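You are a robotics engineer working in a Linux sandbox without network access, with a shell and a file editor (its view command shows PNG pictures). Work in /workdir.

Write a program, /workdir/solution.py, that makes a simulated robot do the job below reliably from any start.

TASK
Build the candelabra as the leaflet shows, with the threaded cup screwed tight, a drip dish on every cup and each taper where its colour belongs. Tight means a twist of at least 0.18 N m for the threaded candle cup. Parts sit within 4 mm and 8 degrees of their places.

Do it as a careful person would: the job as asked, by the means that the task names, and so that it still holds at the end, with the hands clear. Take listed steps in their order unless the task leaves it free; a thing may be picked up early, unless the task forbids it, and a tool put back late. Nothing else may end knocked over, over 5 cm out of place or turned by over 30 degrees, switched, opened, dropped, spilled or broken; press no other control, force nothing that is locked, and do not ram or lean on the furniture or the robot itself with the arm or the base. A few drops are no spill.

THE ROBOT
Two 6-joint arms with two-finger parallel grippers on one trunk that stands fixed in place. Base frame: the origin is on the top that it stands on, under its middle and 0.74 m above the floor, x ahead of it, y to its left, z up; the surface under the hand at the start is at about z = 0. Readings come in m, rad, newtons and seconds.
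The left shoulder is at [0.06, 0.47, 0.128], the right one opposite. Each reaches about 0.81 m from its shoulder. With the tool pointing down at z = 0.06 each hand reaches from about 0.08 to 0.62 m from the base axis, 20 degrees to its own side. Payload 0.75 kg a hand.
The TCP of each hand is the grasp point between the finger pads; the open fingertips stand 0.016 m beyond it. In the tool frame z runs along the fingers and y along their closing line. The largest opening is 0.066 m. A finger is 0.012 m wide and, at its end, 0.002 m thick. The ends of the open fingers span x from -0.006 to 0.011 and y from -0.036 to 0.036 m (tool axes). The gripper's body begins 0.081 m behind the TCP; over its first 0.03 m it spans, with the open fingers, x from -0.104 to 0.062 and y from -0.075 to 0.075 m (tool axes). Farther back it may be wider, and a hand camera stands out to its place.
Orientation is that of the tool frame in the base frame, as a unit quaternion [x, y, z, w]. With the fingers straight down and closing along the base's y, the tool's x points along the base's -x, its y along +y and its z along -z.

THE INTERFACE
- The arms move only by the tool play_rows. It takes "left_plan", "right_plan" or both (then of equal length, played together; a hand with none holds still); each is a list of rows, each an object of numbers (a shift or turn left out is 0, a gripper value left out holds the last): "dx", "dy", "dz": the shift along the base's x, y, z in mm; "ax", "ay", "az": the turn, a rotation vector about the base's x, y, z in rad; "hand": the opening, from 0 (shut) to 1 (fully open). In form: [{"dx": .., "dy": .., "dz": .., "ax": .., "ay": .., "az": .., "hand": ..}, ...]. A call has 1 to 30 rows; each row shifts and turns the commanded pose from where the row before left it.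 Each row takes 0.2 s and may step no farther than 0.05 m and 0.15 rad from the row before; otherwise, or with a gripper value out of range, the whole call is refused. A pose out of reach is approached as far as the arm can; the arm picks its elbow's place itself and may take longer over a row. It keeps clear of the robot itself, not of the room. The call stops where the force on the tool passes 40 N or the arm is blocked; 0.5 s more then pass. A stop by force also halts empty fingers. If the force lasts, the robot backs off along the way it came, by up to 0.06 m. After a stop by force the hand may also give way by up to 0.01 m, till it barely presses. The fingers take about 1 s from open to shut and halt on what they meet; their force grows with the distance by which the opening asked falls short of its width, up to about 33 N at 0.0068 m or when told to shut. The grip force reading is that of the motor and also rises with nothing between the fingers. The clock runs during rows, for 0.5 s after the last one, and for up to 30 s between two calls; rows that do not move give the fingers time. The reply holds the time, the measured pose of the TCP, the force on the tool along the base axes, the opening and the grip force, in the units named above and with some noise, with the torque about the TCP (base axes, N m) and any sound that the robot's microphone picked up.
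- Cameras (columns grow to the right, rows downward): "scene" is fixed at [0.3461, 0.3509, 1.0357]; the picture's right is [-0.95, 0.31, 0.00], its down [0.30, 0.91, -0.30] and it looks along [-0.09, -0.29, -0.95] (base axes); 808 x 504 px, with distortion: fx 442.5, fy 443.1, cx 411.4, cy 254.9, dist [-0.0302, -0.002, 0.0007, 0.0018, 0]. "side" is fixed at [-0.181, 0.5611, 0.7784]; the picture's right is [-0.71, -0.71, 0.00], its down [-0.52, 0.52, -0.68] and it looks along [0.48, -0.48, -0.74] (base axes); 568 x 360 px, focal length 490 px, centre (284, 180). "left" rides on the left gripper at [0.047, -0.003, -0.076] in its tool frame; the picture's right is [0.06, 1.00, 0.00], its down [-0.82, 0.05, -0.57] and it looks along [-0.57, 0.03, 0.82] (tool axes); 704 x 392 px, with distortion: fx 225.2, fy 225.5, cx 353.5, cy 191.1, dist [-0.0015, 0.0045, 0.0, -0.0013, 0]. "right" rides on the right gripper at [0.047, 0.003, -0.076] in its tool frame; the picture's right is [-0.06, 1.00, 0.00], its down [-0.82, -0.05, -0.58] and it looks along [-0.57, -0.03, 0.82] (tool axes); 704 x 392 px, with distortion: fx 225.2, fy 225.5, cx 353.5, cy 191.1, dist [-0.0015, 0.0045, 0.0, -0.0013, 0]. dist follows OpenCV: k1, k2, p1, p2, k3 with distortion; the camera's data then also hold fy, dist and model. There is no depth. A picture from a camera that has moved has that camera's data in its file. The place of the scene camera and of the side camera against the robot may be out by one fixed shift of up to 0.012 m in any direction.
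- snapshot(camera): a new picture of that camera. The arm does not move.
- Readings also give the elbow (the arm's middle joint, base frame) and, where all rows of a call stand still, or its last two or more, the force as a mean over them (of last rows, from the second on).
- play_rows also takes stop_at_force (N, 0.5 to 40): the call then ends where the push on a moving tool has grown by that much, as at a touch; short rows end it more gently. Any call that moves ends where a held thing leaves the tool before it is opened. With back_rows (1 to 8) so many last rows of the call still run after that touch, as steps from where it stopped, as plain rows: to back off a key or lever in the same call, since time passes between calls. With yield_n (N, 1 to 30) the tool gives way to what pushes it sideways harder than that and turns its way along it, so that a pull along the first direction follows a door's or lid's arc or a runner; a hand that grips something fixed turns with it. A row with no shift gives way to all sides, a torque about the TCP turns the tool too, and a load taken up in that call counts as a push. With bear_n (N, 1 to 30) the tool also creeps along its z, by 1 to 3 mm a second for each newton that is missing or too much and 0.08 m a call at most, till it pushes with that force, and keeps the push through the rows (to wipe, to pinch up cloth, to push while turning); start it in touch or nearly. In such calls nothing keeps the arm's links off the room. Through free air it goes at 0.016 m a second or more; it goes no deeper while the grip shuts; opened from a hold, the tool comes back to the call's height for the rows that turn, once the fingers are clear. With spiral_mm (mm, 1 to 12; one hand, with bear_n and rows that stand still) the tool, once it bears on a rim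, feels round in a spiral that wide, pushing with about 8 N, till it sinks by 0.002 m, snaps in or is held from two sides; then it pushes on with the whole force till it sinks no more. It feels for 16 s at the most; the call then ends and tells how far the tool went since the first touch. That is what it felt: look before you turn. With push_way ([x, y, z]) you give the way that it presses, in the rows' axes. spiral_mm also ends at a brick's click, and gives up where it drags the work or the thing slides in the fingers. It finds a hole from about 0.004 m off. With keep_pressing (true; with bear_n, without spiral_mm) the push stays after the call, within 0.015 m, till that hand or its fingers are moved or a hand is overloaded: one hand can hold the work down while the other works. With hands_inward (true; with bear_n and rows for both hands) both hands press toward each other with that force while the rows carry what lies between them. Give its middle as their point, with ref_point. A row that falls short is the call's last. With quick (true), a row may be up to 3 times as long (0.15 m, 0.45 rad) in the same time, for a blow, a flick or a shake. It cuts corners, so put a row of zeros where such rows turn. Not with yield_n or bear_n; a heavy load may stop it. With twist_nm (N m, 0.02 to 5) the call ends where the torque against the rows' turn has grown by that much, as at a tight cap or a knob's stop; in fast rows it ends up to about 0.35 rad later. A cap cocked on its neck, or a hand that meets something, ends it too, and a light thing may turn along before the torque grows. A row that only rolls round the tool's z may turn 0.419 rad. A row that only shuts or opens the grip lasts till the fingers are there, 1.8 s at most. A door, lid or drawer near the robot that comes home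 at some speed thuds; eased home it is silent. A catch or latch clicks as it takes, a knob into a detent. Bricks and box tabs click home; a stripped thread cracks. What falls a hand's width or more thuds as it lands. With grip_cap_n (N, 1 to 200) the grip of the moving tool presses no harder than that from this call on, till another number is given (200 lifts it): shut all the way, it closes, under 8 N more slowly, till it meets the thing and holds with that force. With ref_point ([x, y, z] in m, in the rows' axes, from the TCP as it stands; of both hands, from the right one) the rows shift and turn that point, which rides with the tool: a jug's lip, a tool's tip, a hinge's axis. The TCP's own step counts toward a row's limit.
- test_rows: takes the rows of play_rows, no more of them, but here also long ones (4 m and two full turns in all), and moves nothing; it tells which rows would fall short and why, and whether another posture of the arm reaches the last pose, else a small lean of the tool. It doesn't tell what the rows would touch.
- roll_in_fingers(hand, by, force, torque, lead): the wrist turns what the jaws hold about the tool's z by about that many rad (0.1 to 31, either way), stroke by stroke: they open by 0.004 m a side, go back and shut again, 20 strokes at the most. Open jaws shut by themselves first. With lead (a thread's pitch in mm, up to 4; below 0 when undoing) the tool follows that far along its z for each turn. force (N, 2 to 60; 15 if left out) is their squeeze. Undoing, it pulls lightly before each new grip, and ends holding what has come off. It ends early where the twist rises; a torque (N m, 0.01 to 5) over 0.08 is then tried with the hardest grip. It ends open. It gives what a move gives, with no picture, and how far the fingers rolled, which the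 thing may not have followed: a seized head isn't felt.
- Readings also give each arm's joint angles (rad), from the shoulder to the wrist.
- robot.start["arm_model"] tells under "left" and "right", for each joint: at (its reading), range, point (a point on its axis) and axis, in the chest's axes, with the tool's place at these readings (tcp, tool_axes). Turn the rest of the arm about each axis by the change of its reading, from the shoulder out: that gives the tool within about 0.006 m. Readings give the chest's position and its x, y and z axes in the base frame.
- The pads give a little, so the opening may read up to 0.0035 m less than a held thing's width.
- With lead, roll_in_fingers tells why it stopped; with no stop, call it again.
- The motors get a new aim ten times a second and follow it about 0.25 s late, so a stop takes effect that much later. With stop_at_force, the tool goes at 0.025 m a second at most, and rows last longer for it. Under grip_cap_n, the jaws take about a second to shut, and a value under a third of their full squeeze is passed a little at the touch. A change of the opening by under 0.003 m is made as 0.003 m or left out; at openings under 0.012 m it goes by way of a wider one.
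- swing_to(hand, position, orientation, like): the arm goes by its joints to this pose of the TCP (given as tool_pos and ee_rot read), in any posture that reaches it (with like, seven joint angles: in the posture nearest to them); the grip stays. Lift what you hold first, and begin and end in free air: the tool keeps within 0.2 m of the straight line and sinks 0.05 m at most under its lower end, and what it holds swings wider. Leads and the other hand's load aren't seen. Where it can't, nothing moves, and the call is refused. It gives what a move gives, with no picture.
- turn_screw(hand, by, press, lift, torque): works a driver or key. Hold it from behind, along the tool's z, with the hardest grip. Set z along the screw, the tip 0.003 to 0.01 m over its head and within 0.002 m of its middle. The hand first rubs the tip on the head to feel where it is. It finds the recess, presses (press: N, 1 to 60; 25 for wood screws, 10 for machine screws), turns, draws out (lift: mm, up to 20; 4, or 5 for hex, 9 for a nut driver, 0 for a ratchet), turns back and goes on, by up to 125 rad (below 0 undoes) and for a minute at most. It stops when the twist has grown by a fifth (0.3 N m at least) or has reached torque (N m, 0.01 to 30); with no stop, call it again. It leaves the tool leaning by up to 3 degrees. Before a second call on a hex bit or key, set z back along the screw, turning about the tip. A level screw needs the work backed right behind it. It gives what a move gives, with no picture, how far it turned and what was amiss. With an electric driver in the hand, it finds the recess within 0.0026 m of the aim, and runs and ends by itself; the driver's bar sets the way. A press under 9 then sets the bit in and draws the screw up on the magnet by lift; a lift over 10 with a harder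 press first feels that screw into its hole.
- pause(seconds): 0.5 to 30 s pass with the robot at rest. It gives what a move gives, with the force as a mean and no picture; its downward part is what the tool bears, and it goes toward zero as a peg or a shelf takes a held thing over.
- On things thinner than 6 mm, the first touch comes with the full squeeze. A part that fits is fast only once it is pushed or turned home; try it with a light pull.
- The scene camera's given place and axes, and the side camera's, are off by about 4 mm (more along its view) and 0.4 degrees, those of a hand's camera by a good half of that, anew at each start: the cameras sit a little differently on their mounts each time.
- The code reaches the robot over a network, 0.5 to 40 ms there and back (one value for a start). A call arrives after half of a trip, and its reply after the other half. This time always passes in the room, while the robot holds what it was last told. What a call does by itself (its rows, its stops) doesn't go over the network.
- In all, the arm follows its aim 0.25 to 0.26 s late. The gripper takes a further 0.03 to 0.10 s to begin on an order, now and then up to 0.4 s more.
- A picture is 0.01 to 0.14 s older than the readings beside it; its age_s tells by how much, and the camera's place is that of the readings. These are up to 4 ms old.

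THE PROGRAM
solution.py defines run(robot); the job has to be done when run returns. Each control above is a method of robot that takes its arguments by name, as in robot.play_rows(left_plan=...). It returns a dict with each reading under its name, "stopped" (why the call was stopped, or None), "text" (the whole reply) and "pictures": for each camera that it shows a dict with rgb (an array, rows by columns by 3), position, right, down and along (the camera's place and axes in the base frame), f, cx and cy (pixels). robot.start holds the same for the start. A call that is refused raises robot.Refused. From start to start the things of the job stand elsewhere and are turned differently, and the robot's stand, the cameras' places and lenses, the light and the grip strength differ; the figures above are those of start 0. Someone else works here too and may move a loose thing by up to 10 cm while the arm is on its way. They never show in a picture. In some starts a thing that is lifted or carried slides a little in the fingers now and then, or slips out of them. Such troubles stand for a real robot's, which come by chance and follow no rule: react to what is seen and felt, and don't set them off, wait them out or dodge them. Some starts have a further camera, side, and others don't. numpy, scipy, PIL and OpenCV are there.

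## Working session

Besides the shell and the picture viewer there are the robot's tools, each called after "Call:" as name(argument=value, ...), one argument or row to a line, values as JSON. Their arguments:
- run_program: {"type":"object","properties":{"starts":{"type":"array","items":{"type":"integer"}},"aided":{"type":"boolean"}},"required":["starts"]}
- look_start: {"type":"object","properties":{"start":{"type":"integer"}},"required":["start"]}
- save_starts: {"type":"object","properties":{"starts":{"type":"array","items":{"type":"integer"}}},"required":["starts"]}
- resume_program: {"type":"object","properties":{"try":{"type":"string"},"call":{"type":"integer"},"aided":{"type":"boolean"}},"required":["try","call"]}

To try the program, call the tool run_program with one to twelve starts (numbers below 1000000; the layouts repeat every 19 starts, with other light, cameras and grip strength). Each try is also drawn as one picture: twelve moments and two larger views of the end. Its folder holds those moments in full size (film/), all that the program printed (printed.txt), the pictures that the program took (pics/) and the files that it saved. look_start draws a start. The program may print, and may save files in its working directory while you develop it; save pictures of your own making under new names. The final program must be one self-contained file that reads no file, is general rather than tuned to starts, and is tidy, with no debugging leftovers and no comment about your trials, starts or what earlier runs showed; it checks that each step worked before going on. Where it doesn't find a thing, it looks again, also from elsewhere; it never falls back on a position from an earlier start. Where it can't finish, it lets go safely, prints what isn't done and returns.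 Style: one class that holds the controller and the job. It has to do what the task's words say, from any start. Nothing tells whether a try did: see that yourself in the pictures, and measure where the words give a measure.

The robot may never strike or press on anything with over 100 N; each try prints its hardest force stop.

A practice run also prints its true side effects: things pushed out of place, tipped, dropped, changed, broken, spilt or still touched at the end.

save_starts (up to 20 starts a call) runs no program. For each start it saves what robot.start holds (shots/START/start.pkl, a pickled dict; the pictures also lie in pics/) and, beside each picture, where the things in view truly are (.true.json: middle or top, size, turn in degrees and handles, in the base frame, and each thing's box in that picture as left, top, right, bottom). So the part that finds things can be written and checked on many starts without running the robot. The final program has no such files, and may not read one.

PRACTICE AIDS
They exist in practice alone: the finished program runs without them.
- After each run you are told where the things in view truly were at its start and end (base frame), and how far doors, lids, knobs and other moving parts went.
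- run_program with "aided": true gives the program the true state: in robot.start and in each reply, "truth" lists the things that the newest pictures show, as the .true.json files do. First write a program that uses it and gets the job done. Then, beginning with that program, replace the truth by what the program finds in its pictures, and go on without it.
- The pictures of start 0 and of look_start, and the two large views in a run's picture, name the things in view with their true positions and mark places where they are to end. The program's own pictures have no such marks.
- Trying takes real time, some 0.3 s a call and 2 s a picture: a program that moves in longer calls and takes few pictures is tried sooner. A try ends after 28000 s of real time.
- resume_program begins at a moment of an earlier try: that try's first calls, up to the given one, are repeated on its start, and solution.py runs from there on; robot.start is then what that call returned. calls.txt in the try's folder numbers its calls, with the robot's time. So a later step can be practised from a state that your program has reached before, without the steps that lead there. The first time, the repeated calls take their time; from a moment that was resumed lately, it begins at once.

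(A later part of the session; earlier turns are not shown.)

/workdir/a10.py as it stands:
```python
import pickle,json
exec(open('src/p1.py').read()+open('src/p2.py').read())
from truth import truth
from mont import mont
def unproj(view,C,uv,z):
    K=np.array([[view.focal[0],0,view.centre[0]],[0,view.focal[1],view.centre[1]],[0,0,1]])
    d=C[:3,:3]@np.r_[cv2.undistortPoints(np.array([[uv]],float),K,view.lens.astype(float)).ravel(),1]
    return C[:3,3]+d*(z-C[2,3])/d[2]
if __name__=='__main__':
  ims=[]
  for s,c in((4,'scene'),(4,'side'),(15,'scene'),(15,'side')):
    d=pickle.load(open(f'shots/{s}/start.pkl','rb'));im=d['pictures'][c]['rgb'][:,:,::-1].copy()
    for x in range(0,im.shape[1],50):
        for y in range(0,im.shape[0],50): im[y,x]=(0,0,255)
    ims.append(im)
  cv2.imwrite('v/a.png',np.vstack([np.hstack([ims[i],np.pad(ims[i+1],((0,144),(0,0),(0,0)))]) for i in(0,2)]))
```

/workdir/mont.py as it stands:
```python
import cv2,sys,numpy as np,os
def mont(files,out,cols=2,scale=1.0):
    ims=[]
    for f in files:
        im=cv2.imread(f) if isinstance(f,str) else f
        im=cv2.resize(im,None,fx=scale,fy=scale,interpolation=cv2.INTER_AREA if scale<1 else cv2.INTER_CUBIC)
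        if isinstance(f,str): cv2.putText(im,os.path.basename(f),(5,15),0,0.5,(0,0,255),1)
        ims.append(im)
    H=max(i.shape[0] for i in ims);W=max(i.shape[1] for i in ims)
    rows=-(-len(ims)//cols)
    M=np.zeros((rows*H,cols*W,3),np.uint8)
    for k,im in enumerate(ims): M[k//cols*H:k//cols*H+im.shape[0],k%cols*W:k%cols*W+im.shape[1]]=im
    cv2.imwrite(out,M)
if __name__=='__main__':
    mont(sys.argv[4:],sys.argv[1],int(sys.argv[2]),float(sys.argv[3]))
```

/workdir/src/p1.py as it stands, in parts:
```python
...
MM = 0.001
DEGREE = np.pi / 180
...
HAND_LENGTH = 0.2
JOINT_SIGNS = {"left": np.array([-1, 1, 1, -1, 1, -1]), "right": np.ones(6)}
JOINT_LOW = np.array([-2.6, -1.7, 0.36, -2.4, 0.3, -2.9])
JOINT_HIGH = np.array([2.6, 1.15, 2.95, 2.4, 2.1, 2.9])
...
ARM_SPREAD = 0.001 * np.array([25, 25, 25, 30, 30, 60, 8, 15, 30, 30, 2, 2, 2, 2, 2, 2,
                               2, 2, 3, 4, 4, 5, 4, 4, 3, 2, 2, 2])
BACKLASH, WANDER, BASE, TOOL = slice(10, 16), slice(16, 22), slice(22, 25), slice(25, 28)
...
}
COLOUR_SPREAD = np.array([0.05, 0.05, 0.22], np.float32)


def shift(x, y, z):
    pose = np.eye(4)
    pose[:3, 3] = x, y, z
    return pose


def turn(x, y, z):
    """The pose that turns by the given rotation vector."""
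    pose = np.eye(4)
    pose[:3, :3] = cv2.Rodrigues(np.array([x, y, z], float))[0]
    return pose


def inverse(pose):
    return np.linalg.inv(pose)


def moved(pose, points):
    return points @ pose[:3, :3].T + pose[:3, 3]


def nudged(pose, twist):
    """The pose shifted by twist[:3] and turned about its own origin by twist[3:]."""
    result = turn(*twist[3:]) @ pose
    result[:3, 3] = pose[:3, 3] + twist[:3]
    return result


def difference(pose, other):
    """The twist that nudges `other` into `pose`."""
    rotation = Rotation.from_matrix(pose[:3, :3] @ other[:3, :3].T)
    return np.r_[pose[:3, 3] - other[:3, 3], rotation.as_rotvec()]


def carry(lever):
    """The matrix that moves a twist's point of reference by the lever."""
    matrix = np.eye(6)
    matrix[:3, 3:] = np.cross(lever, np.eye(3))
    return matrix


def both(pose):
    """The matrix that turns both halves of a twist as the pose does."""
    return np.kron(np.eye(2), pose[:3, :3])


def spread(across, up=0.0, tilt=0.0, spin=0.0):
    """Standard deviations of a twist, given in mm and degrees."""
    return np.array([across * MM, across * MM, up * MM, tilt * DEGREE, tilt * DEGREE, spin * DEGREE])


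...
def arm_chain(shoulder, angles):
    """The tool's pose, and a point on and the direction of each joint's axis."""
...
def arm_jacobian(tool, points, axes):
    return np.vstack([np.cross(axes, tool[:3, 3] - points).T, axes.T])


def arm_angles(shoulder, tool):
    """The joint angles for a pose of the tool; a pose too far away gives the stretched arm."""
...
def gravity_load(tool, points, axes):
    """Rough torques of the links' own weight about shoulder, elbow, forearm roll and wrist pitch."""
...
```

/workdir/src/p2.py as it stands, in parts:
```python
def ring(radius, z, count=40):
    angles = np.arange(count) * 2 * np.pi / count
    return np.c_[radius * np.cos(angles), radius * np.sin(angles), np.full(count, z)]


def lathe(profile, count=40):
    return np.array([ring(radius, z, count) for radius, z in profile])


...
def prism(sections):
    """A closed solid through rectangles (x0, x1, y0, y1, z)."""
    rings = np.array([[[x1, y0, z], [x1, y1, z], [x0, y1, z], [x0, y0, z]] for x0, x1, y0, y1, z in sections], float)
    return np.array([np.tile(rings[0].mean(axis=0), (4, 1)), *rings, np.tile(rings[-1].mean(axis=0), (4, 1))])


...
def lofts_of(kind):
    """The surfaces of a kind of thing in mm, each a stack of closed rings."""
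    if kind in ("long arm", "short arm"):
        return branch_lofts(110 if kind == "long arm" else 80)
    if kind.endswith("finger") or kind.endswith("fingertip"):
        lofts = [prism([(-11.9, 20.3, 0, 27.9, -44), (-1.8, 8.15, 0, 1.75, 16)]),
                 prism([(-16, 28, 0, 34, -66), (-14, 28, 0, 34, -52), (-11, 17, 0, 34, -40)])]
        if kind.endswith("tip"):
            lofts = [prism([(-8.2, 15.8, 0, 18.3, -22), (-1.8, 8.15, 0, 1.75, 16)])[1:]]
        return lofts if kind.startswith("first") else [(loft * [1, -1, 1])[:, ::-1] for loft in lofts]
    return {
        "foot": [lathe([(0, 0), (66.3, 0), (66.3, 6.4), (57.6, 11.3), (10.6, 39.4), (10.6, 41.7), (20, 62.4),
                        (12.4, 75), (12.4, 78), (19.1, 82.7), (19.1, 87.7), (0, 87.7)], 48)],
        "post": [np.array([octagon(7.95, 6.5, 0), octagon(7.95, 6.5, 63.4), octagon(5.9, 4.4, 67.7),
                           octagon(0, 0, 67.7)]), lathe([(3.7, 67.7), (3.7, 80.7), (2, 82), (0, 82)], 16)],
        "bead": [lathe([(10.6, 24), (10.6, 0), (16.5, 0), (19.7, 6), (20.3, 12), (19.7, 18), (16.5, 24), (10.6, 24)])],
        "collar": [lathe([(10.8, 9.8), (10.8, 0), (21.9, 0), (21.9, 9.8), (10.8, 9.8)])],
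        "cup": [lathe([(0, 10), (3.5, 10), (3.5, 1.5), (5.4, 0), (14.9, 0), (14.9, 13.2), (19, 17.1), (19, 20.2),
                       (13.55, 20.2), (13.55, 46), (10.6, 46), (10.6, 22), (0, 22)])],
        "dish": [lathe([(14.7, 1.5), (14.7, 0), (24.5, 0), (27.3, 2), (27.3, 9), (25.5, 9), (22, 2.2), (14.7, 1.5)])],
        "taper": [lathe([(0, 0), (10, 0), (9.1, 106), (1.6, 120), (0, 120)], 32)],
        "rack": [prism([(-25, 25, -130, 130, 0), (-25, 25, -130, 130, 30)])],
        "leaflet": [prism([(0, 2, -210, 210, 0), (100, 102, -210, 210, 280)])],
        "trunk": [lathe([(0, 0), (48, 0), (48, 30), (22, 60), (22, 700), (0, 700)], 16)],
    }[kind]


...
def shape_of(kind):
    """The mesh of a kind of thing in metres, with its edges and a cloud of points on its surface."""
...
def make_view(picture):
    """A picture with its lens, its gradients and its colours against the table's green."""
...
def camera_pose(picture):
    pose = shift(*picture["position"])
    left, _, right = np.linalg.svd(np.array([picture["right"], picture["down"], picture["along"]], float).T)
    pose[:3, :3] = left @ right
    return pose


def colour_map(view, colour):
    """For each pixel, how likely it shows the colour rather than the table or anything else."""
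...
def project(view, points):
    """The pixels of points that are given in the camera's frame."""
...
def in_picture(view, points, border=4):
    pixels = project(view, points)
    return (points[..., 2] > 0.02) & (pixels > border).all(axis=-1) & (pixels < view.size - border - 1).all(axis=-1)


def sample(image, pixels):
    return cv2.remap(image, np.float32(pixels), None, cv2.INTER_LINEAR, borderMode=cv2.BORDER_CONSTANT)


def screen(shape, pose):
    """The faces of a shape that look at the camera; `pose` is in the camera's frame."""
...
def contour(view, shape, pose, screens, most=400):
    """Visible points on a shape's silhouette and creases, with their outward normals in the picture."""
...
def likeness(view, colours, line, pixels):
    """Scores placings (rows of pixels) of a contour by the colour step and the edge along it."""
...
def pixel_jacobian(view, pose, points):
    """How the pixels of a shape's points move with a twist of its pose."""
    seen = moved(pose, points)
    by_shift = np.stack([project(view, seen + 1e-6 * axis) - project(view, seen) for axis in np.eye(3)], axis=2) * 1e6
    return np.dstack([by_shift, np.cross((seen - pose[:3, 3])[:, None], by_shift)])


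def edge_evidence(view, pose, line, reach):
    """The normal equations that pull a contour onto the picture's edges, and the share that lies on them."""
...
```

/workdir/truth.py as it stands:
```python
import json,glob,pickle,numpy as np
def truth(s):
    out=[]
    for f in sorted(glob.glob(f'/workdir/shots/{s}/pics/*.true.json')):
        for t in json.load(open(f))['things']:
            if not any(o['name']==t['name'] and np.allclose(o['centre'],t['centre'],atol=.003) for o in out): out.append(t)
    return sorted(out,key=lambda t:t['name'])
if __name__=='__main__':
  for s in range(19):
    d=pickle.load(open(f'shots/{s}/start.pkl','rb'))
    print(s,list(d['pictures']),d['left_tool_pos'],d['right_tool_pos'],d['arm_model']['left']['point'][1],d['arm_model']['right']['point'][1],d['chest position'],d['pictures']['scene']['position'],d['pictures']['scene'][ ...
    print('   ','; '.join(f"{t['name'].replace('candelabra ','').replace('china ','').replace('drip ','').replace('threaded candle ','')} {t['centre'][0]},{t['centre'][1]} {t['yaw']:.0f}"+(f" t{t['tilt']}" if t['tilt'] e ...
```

View /workdir/v/a.png

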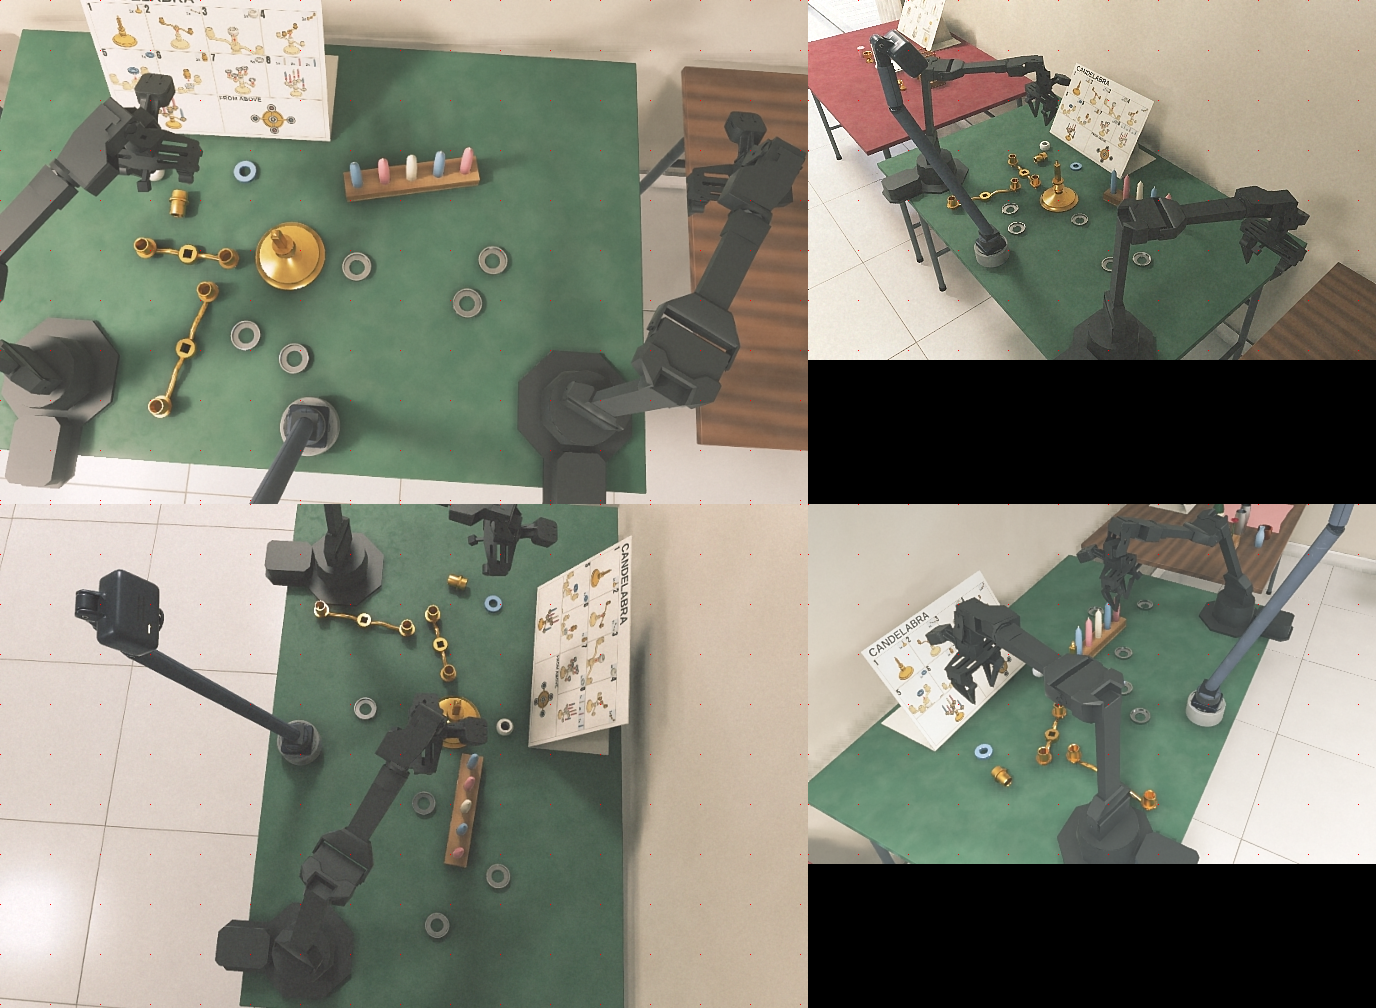

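```bash
cd /workdir && cat > a11.py <<'EOF'
from a10 import *
np.set_printoptions(precision=3,suppress=True)
def cam(s,c):
    p=pickle.load(open(f'shots/{s}/start.pkl','rb'))['pictures'][c];return make_view(p),camera_pose(p)
def tri(a,ua,b,ub):
    p0,p1=unproj(*a,ua,0),unproj(*a,ua,1);q0,q1=unproj(*b,ub,0),unproj(*b,ub,1)
    t=np.linalg.lstsq(np.c_[p1-p0,q0-q1],q0-p0,rcond=None)[0];return p0+t[0]*(p1-p0),q0+t[1]*(q1-q0)
a,b=cam(15,'scene'),cam(15,'side')
print('bl',unproj(*a,(535,83),0),unproj(*b,(127,246),0),'br',unproj(*a,(529,242),0),'back',unproj(*a,(608,250),0))
print('tl',tri(a,(631,33),b,(53,148)),'tr',tri(a,(629,218),b,(171,67)))
a,b=cam(4,'scene'),cam(4,'side')
print('br',unproj(*a,(330,141),0),unproj(*b,(1122-808,179),0),'back',unproj(*a,(338,57),0))
print('rack',[unproj(*a,u,.03) for u in((343,172),(476,155),(479,177),(346,194))],unproj(*a,(348,201),0))
print('pole',tri(a,(307,420),b,(990-808,240)),tri(cam(15,'scene'),(135,655-504),cam(15,'side'),(1340-808,520-504)))
EOF
python a11.py
```

```text
bl [0.546 0.443 0.   ] [0.553 0.452 0.   ] br [0.538 0.029 0.   ] back [0.726 0.021 0.   ]
tl (array([0.704, 0.439, 0.248]), array([0.71 , 0.443, 0.253])) tr (array([0.689, 0.025, 0.254]), array([0.692, 0.026, 0.255]))
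br [0.554 0.026 0.   ] [0.56  0.006 0.   ] back [0.743 0.027 0.   ]
rack [array([ 0.478, -0.01 ,  0.03 ]), array([ 0.529, -0.265,  0.03 ]), array([ 0.483, -0.272,  0.03 ]), array([ 0.434, -0.019,  0.03 ])] [ 0.43  -0.021  0.   ]
pole (array([0.011, 0.012, 0.043]), array([0.015, 0.01 , 0.043])) (array([-0.156, -0.011,  0.57 ]), array([-0.169, -0.013,  0.576]))
```

```bash
cd /workdir && python - <<'EOF'
s=open('src/p2.py').read()
s=s.replace('''"rack": [prism([(-25, 25, -130, 130, 0), (-25, 25, -130, 130, 30)])],''','''"rack": [prism([(-23.5, 23.5, -130, 130, 0), (-23.5, 23.5, -130, 130, 30)])],''')
s=s.replace('''"leaflet": [prism([(0, 2, -210, 210, 0), (100, 102, -210, 210, 280)])],''','''"leaflet": [prism([(0, 3, -210, 210, 0), (155, 158, -210, 210, 252)])],''')
s=s.replace('''"trunk": [lathe([(0, 0), (48, 0), (48, 30), (22, 60), (22, 700), (0, 700)], 16)],''','''"trunk": [np.concatenate([lathe([(0, 0), (50, 0), (50, 35), (35, 80)], 16),
                                  lathe([(35, 600), (0, 600)], 16) - [165, 0, 0]])],''')
open('src/p2.py','w').write(s)
EOF
cat > src/p3.py <<'EOF'
def rests_of(kind, fallen):
    """The poses in which a kind of thing may rest over the origin of the table."""
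    def spun(pose, span, step):
        return [turn(0, 0, angle * DEGREE) @ pose for angle in np.arange(-span / 2, span / 2, step)]

    def lying(radius, length):
        return shift(-length / 2, 0, radius) @ turn(0, np.pi / 2, 0)

    upright = np.eye(4)
    rests = {"long arm": spun(upright, 180, 4), "short arm": spun(upright, 180, 5), "rack": spun(upright, 180, 4),
             "leaflet": spun(upright, 80, 2), "cup": spun(lying(19 * MM, 46 * MM), 360, 15) + [upright],
             "taper": [shift(0, 0, 8 * MM)]}.get(kind, [upright])
    if fallen:
        rests = rests + {"taper": spun(lying(10 * MM, 120 * MM), 360, 8),
                         "bead": spun(lying(20 * MM, 24 * MM), 180, 20)}.get(kind, [])
    return rests


def likely_poses(view, to_camera, colours, kind, rests, count):
    """The poses on the table in which a shape covers its colour best, and no more than that."""
    shape = shape_of(kind)
    step = (8 if kind == "leaflet" else 3) * MM
    spots = np.stack(np.meshgrid(*[np.arange(low, high, step) for low, high in TABLE], [0.0]), axis=-1).reshape(-1, 3)
    inside = shape.cloud[np.linspace(0, len(shape.cloud) - 1, 48).astype(int)]
    nearby = cv2.dilate(colours, np.ones((7, 7), np.uint8))
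    middles = moved(to_camera, spots + moved(rests[0], shape.middle) * [kind == "leaflet", 0, 1])
    pixels = np.clip(project(view, middles), 0, view.size - 1).astype(int)
    spots = spots[in_picture(view, middles, 0) & (nearby[pixels[:, 1], pixels[:, 0]] > 0.4)][:30000]
    if not len(spots):
        return []
    ways = ring(1, 0, 16)
    scores = []
    for rest in rests:
        cloud = moved(rest, shape.cloud)
        around = cloud[(cloud @ ways.T).argmax(axis=0)] + 9 * MM * ways
        probes = np.vstack([moved(rest, inside), around]) @ to_camera[:3, :3].T
        values = sample(colours, project(view, np.float32(moved(to_camera, spots)[:, None] + probes)))
        scores.append(values[:, :len(inside)].mean(axis=1) - 0.8 * values[:, len(inside):].mean(axis=1))
    best, scores, poses = np.argmax(scores, axis=0), np.max(scores, axis=0), []
    while len(poses) < count and scores.max() > 0.15:
        peak = scores.argmax()
        poses.append(shift(*spots[peak]) @ rests[best[peak]])
        scores[np.linalg.norm(spots - spots[peak], axis=1) < 15 * MM] = 0
    return poses


def align(view, colours, shape, pose, prior, screens):
    """Fits a shape to the picture from a pose in the camera's frame that is known to the covariance `prior`."""
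    line = contour(view, shape, pose, screens, most=150)
    if line.rim.sum() < 12:
        return None
    motion = pixel_jacobian(view, pose, line.points)
    values, vectors = np.linalg.eigh(prior)
    root, twist = vectors * np.sqrt(np.maximum(values, 0)), np.zeros(6)
    blur = np.sqrt(((motion @ root) ** 2).sum(axis=(1, 2)).mean())
    if blur > 1.2:
        pixels, random, draw = project(view, moved(pose, line.points)), np.random.default_rng(0), np.zeros(6)
        for scale, count in ((1.4, 60 * blur ** 2), (min(1.0, 4 / blur), 500), (min(0.5, 1.5 / blur), 300)):
            draws = np.vstack([draw, draw + scale * random.standard_normal((int(min(count, 6000)), 6))])
            shifts = np.float32(draws @ root.T) @ np.float32(motion.reshape(-1, 6).T)
            scores = likeness(view, colours, line, np.float32(pixels) + shifts.reshape(len(draws), -1, 2))
            draw = draws[np.argmax(scores - 0.004 * (draws ** 2).sum(axis=1))]
        twist = root @ draw
    for reaches in ((4, 3, 3), (2, 2, 2)):
        line = contour(view, shape, nudged(pose, twist), screens)
        if line.rim.sum() < 12:
            return None
        for reach in reaches:
            weight, pull, agreement = edge_evidence(view, nudged(pose, twist), line, reach)
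            pull = pull + weight @ twist
            twist = prior @ np.linalg.solve(np.eye(6) + weight @ prior, pull)
    pose = nudged(pose, twist)
    pixels = project(view, moved(pose, line.points))[None]
    inner = pixels[:, line.rim] - 1.5 * line.normals[line.rim]
    return Record(pose=pose, weight=weight, pull=pull - weight @ twist, agreement=agreement, size=line.rim.sum(),
                  score=likeness(view, colours, line, pixels)[0], colour=sample(colours, inner).mean(),
                  table=sample(view.colours["table"], inner).mean())


EOF
cat > src/p4.py <<'EOF'
class CandelabraBuilder:
    """Controls the robot and builds the candelabra."""

    def __init__(self, robot):
        self.robot = robot
        self.state, self.covariance = np.zeros(0), np.zeros((0, 0))
        self.hands = [self.new_hand(name) for name in ("left", "right")]
        self.fixed_cameras = [self.new_body(name, local=camera_pose(picture), spreads=spread(7, 7, 0.5, 0.5))
                              for name, picture in robot.start["pictures"].items() if name in ("scene", "side")]
        self.things = [self.new_body(kind, colour=colour) for kind, colour in THINGS]
        self.trunk = self.new_body("trunk", local=np.eye(4))
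        self.foot = self.named("foot")[0]
        self.post = self.new_body("post", self.foot, shift(0, 0, 88 * MM), spread(0, spin=30), "brass")
        self.things.append(self.post)

    # What is known: the poses of hands, cameras and things, in one filter.

    def new_states(self, spreads):
        index = slice(len(self.state), len(self.state) + len(spreads))
        self.state = np.pad(self.state, (0, len(spreads)))
        self.covariance = np.pad(self.covariance, (0, len(spreads)))
        self.covariance[index, index] = np.diag(spreads ** 2)
        return index

    def new_body(self, kind, parent=None, local=None, spreads=np.zeros(6), colour=None):
        """A camera or thing at a pose in its parent's frame; without a pose it is yet to be found."""
        return Record(index=self.new_states(spreads), kind=kind, parent=parent, local=local, colour=colour, done=False)

    def new_hand(self, name):
        start = self.robot.start
        shoulder = np.add(start["chest position"], start["arm_model"][name]["point"][1])
        hand = Record(index=self.new_states(ARM_SPREAD), kind="hand", name=name, parent=None, shoulder=shoulder,
                      angles=None, backlash=np.zeros(6), lead=np.zeros(6), bias=np.zeros(6))
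        self.state[hand.index][BACKLASH] = 0.002
        hand.fingers = [self.new_body(kind, hand) for kind in ("first finger", "second finger")]
        self.read(hand, start)
        hand.aim = hand.angles
        mount = inverse(arm_chain(shoulder, hand.angles)[0]) @ camera_pose(start["pictures"][name])
        hand.camera = self.new_body(name, hand, mount, spread(4, 4, 0.2, 0.2))
        return hand

    def named(self, kind, colour=None):
        return [thing for thing in self.things if thing.kind == kind and colour in (None, thing.colour)]

    @staticmethod
    def lineage(body):
        """The body and all that it rests on."""
        bodies = [body]
        while bodies[-1].parent is not None:
            bodies.append(bodies[-1].parent)
        return bodies

    def known(self):
        return [thing for thing in self.things
                if all(body.kind == "hand" or body.local is not None for body in self.lineage(thing))]

    @staticmethod
    def joint_errors(hand, angles):
        """The matrix that gives the errors of the joints from the first states of an arm."""
        sag = np.eye(6)[:, 1:5] * gravity_load(*arm_chain(hand.shoulder, angles))
        return np.hstack([np.eye(6), sag, -np.diag(hand.backlash), np.eye(6)])

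    def true_chain(self, hand):
        errors = self.state[hand.index]
        angles = hand.angles + hand.joint_errors @ errors[:BASE.start]
        tool, points, axes = arm_chain(hand.shoulder + errors[BASE], angles)
        return tool @ shift(*errors[TOOL]), points, axes

    def pose_of(self, body):
        if body is None:
            return np.eye(4)
        if body.kind == "hand":
            return self.true_chain(body)[0]
        return self.pose_of(body.parent) @ nudged(body.local, self.state[body.index])

    def jacobian_of(self, body):
        """How a body's pose changes with the state."""
        jacobian = np.zeros((6, len(self.state)))
        if body.kind == "hand":
            tool, points, axes = self.true_chain(body)
            jacobian[:, body.index] = np.hstack([arm_jacobian(tool, points, axes) @ body.joint_errors,
                                                 np.eye(6)[:, :3], both(tool)[:, :3]])
            return jacobian
        parent = self.pose_of(body.parent)
        if body.parent is not None:
            jacobian = carry((self.pose_of(body) - parent)[:3, 3]) @ self.jacobian_of(body.parent)
        jacobian[:, body.index] += both(parent)
        return jacobian

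    def seen_from(self, camera, body):
        """A body's pose in the frame of a camera, and how that changes with the state."""
        eye, pose = self.pose_of(camera), self.pose_of(body)
        jacobian = self.jacobian_of(body) - carry((pose - eye)[:3, 3]) @ self.jacobian_of(camera)
        return inverse(eye) @ pose, both(eye).T @ jacobian

    def attach(self, body, parent, pose, spreads):
        """Starts the estimate of a body anew, at a pose in the base frame."""
        body.parent, body.local = parent, inverse(self.pose_of(parent)) @ pose
        self.state[body.index] = self.covariance[body.index] = self.covariance[:, body.index] = 0
        self.loosen(body, spreads)

    def loosen(self, body, spreads):
        self.covariance[body.index, body.index] += np.diag(spreads ** 2)

    def absorb(self, camera, body, fit):
        """Corrects the state by a fitted pose, trusting it no further than the shape's model goes."""
        sight = fit.pose[:3, 3]
        floor = np.diag(spread(0.15, 0.15, 0.25, 0.25) ** 2) * (400 if body.kind in ("rack", "leaflet") else 1)
        floor[:3, :3] += 0.008 ** 2 * np.outer(sight, sight) + 0.0005 ** 2 * (sight @ sight) * np.eye(3)
        soften = np.linalg.inv(np.eye(6) + fit.weight @ floor)
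        weight, pull, before = soften @ fit.weight, soften @ fit.pull, self.state
        for _ in range(3):
            pose, jacobian = self.seen_from(camera, body)
            shared = self.covariance @ jacobian.T
            gain = shared @ np.linalg.inv(np.eye(6) + weight @ jacobian @ shared)
            self.state = before + gain @ (pull + weight @ (difference(fit.pose, pose) + jacobian @ (self.state - before)))
        self.covariance = self.covariance - gain @ weight @ shared.T
        self.covariance = (self.covariance + self.covariance.T) / 2

    # Looking.

    def view_of(self, camera, picture):
        view = make_view(picture)
        view.camera, view.fits = camera, {}
        return view

    def screens(self, view):
        """What may hide something else from the view, by the id of each body."""
        to_camera = inverse(self.pose_of(view.camera))
        bodies = self.known() + (view.camera.parent.fingers if view.camera.parent else [])
        return {id(body): screen(shape_of(body.kind), to_camera @ self.pose_of(body)) for body in bodies}

    def confirm(self, view, body, screens=None):
        """Fits a known body to the view and, if it is there, learns from it."""
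        others = [faces for key, faces in (screens or self.screens(view)).items() if key != id(body)]
        pose, jacobian = self.seen_from(view.camera, body)
        fit = view.fits[id(body)] = align(view, colour_map(view, body.colour), shape_of(body.kind), pose,
                                          jacobian @ self.covariance @ jacobian.T, others)
        if fit is not None:
            fit.good = fit.agreement > 0.55 and fit.table < 0.35 and fit.colour > 0.15
            if fit.good:
                self.absorb(view.camera, body, fit)
        return fit is not None and fit.good

    def detect(self, view, thing, fallen=False):
        """Searches the whole table in the view for things of one kind; gives the poses, best first."""
        eye, shape = self.pose_of(view.camera), shape_of(thing.kind)
        screens = self.screens(view)
        free = np.ones(view.size[::-1], np.float32)
        for faces in screens.values():
            for corners in project(view, np.dstack([faces.flat, np.ones(faces.flat.shape[:2])])):
                cv2.fillConvexPoly(free, np.int32(np.clip(corners, -4000, 4000) * 8), 0, shift=3)
        colours, found = colour_map(view, thing.colour) * free, []
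        for pose in likely_poses(view, inverse(eye), colours, thing.kind, rests_of(thing.kind, fallen), 10):
            prior = both(eye).T @ np.diag(self.resting_spread(thing, pose, 4, 3) ** 2) @ both(eye)
            fit = align(view, colours, shape, inverse(eye) @ pose, prior, list(screens.values()))
            if fit is not None:
                found.append((fit.score, fit, eye @ fit.pose))
        return sorted(found, key=lambda entry: -entry[0])

    @staticmethod
    def resting_spread(thing, pose, across, spin):
        """How well a thing on the table is known; round things that stand upright have no spin."""
        if thing.kind == "taper":
            return spread(across, 1, 1.5, spin * (pose[2, 2] < 0.9))
        spins = thing.kind in ("long arm", "short arm", "rack", "leaflet") or pose[2, 2] < 0.9
        return spread(across, 0.2, 0.2 if pose[2, 2] > 0.9 else 3, spin * spins)

    def read(self, hand, reply):
        """Takes in a hand's readings."""
        pose = shift(*reply[hand.name + "_tool_pos"])
        pose[:3, :3] = Rotation.from_quat(reply[hand.name + "_ee_rot"]).as_matrix()
        angles = arm_angles(hand.shoulder, pose)
        if hand.angles is not None:
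            step = angles - hand.angles
            hand.backlash = np.clip(hand.backlash + step / 0.005, -1, 1)
            wander = np.arange(hand.index.start, hand.index.stop)[WANDER]
            kept = np.exp(-np.linalg.norm(step) / 0.5 - np.minimum(np.abs(step), 0.005) * 6)
            self.state[wander] *= kept
            self.covariance[wander] *= kept[:, None]
            self.covariance[:, wander] *= kept
            self.covariance[wander, wander] += (1 - kept ** 2) * ARM_SPREAD[WANDER] ** 2
        hand.angles, hand.joint_errors = angles, self.joint_errors(hand, angles)
        hand.gap = reply[hand.name + "_finger_gap"]
        for finger, side in zip(hand.fingers, (1, -1)):
            finger.local = shift(0, side * hand.gap / 2, 0)
EOF
python - <<'EOF'
s=open('/workdir/src/p1.py').read()
s=s.replace('''JOINT_SIGNS = {"left": np.array([-1, 1, 1, -1, 1, -1]), "right": np.ones(6)}\n''','')
s=s.replace('''COLOUR_SPREAD = np.array([0.05, 0.05, 0.22], np.float32)
''','''COLOUR_SPREAD = np.array([0.05, 0.05, 0.22], np.float32)

TABLE = ((-0.07, 0.72), (-0.6, 0.62))  # the stretch of x and of y in which things are looked for
THINGS = [("leaflet", "white"), ("foot", "brass"), ("long arm", "brass"), ("short arm", "brass"), ("cup", "brass"),
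          ("bead", "white"), ("collar", "blue"), ("taper", "pink"), ("taper", "pink"), ("taper", "blue"),
          ("taper", "blue"), ("taper", "cream"), ("rack", "wood"), *[("dish", "grey")] * 5]
''')
open('/workdir/src/p1.py','w').write(s)
EOF
cat > dv.py <<'EOF'
import pickle,json,time,sys,glob
for f in sorted(glob.glob('/workdir/src/p?.py')): pass
exec(compile(''.join(open(f).read() for f in sorted(glob.glob('/workdir/src/p?.py'))),'/workdir/all.py','exec'));open('/workdir/all.py','w').write(''.join(open(f).read() for f in sorted(glob.glob('/workdir/src/p?.py'))))
from truth import truth
from mont import mont
np.set_printoptions(precision=2,suppress=True,linewidth=170)
TN={'foot':'candelabra foot','long arm':'long candelabra arm','short arm':'short candelabra arm','bead':'china bead','collar':'china collar','dish':'drip dish','cup':'threaded candle cup'}
def tname(t): return t.colour+' taper' if t.kind=='taper' else TN.get(t.kind)
def terr(T,thing,pose):
    c=moved(pose,shape_of(thing.kind).middle);d=[np.linalg.norm((c-t['centre'])[:2]) for t in T if t['name']==tname(thing)]
    return min(d)*1000 if d else -1
def overlay(b,view,s=1):
    im=cv2.resize(np.uint8(view.image[:,:,::-1]),None,fx=s,fy=s,interpolation=cv2.INTER_CUBIC);S=b.screens(view);E=inverse(b.pose_of(view.camera))
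    for t in b.known()+(view.camera.parent.fingers if view.camera.parent else []):
        P=E@b.pose_of(t);l=contour(view,shape_of(t.kind),P,[f for k,f in S.items() if k!=id(t)]);f=view.fits.get(id(t))
        for x,y in (project(view,moved(P,l.points))+.5)*s-.5: im[int(y+.5):int(y+.5)+1+(s>2),int(x+.5):int(x+.5)+1+(s>2)]=(255,0,0) if f is None else (255,0,255) if f.good else (0,0,255)
    return im
EOF
cat > a12.py <<'EOF'
from dv import *
for s in eval(sys.argv[1]):
    d=pickle.load(open(f'shots/{s}/start.pkl','rb'));b=CandelabraBuilder(Record(start=d));T=truth(s)
    v=b.view_of(b.fixed_cameras[int(sys.argv[2])],d['pictures'][b.fixed_cameras[int(sys.argv[2])].kind]);out=[];t0=time.time()
    for th in b.things[:-1]:
        F=b.detect(v,th);txt=th.kind[:4]
        if F:
            sc,f,P=F[0];e=terr(T,th,P);ok=sc>.42 and f.agreement>.5
            txt+=' %.2f/%.2f'%(sc,f.agreement)+(' BAD%.0f'%e if e>15 and ok else ' MISS' if 0<=e<15 and not ok else '' if ok else ' x')
            if ok: b.attach(th,None,P,b.resting_spread(th,P,15,3));b.confirm(v,th)
        out.append(txt)
    print(s,'%.0fs'%(time.time()-t0),'; '.join(out),flush=True)
    cv2.imwrite(f'v/det{s}.png',overlay(b,v))
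EOF
python a12.py "range(0,6)" 0
```

```text
0 8s leaf 0.25/0.23 x; foot 0.67/0.67 BAD17; long 0.59/0.62 BAD15; shor 0.84/0.84; cup 0.77/0.66; bead 0.91/0.91 BAD16; coll 0.92/1.00; tape 0.72/0.72 BAD21; tape 0.70/0.71 BAD17; tape 0.73/0.73 BAD17; tape 0.57/0.78 BAD448; tape 0.56/0.54 BAD319; rack 0.60/0.60; dish 0.87/1.00 BAD15; dish 0.82/0.84 BAD17; dish 0.67/0.69 BAD17; dish 0.58/0.57 BAD16; dish 0.38/0.32 x
1 7s leaf 0.21/0.21 x; foot 0.78/0.77 BAD15; long 0.86/0.91; shor 0.57/0.56; cup 0.70/0.47 x; bead 0.42/0.32 x; coll 0.94/0.73; tape 0.76/0.84 BAD16; tape 0.44/0.53 BAD363; tape 0.71/0.66 BAD21; tape 0.52/0.60 BAD459; tape 0.50/0.49 x; rack 0.55/0.64; dish 0.93/0.95; dish 0.93/0.95; dish 0.92/0.87; dish 0.91/0.88; dish 0.48/0.47 x
2 8s leaf 0.20/0.18 x; foot 0.89/0.76; long 0.70/0.65; shor 0.71/0.74; cup 0.83/0.31 MISS; bead 0.90/0.81; coll 0.40/0.50 x; tape 0.43/0.71 BAD278; tape 0.35/0.45 x; tape 0.74/0.73; tape 0.52/0.50 x; tape 0.10/0.09 x; rack 0.68/0.58; dish 0.94/0.86; dish 0.94/1.00; dish 0.93/0.78; dish 0.91/0.84; dish 0.90/1.00
3 6s leaf 0.78/0.86; foot 0.89/0.82; long 0.66/0.65; shor 0.47/0.50 MISS; cup 0.85/0.87 BAD131; bead 0.94/0.72; coll 0.90/0.98; tape 0.76/0.85; tape 0.72/0.78; tape 0.76/0.77; tape 0.73/0.78; tape 0.69/0.93; rack 0.79/0.64; dish 0.90/1.00; dish 0.90/1.00; dish 0.89/1.00; dish 0.76/0.98; dish 0.73/0.69
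4 6s leaf 0.66/0.70; foot 0.90/0.87; long 0.82/0.88; shor 0.85/0.90; cup 0.85/0.65; bead 0.45/0.27 x; coll 0.92/0.70; tape 0.77/0.66; tape 0.75/0.80; tape 0.76/0.75; tape 0.75/0.78; tape 0.68/0.78; rack 0.80/0.70; dish 0.94/1.00; dish 0.93/1.00; dish 0.93/1.00; dish 0.92/1.00; dish 0.90/1.00
5 7s leaf 0.34/0.38 x; foot 0.88/0.71; long 0.69/0.75 BAD17; shor 0.84/0.87 BAD17; cup 0.64/0.50 MISS; bead 0.93/0.92 BAD16; coll 0.92/0.68 BAD16; tape 0.41/0.72 x; tape 0.41/0.72 x; tape 0.69/0.68 BAD19; tape 0.49/0.74 BAD508; tape 0.12/0.10 x; rack 0.67/0.73; dish 0.92/0.88 BAD17; dish 0.92/0.90 BAD17; dish 0.91/1.00 BAD17; dish 0.67/0.64 BAD17; dish 0.41/0.27 x
```

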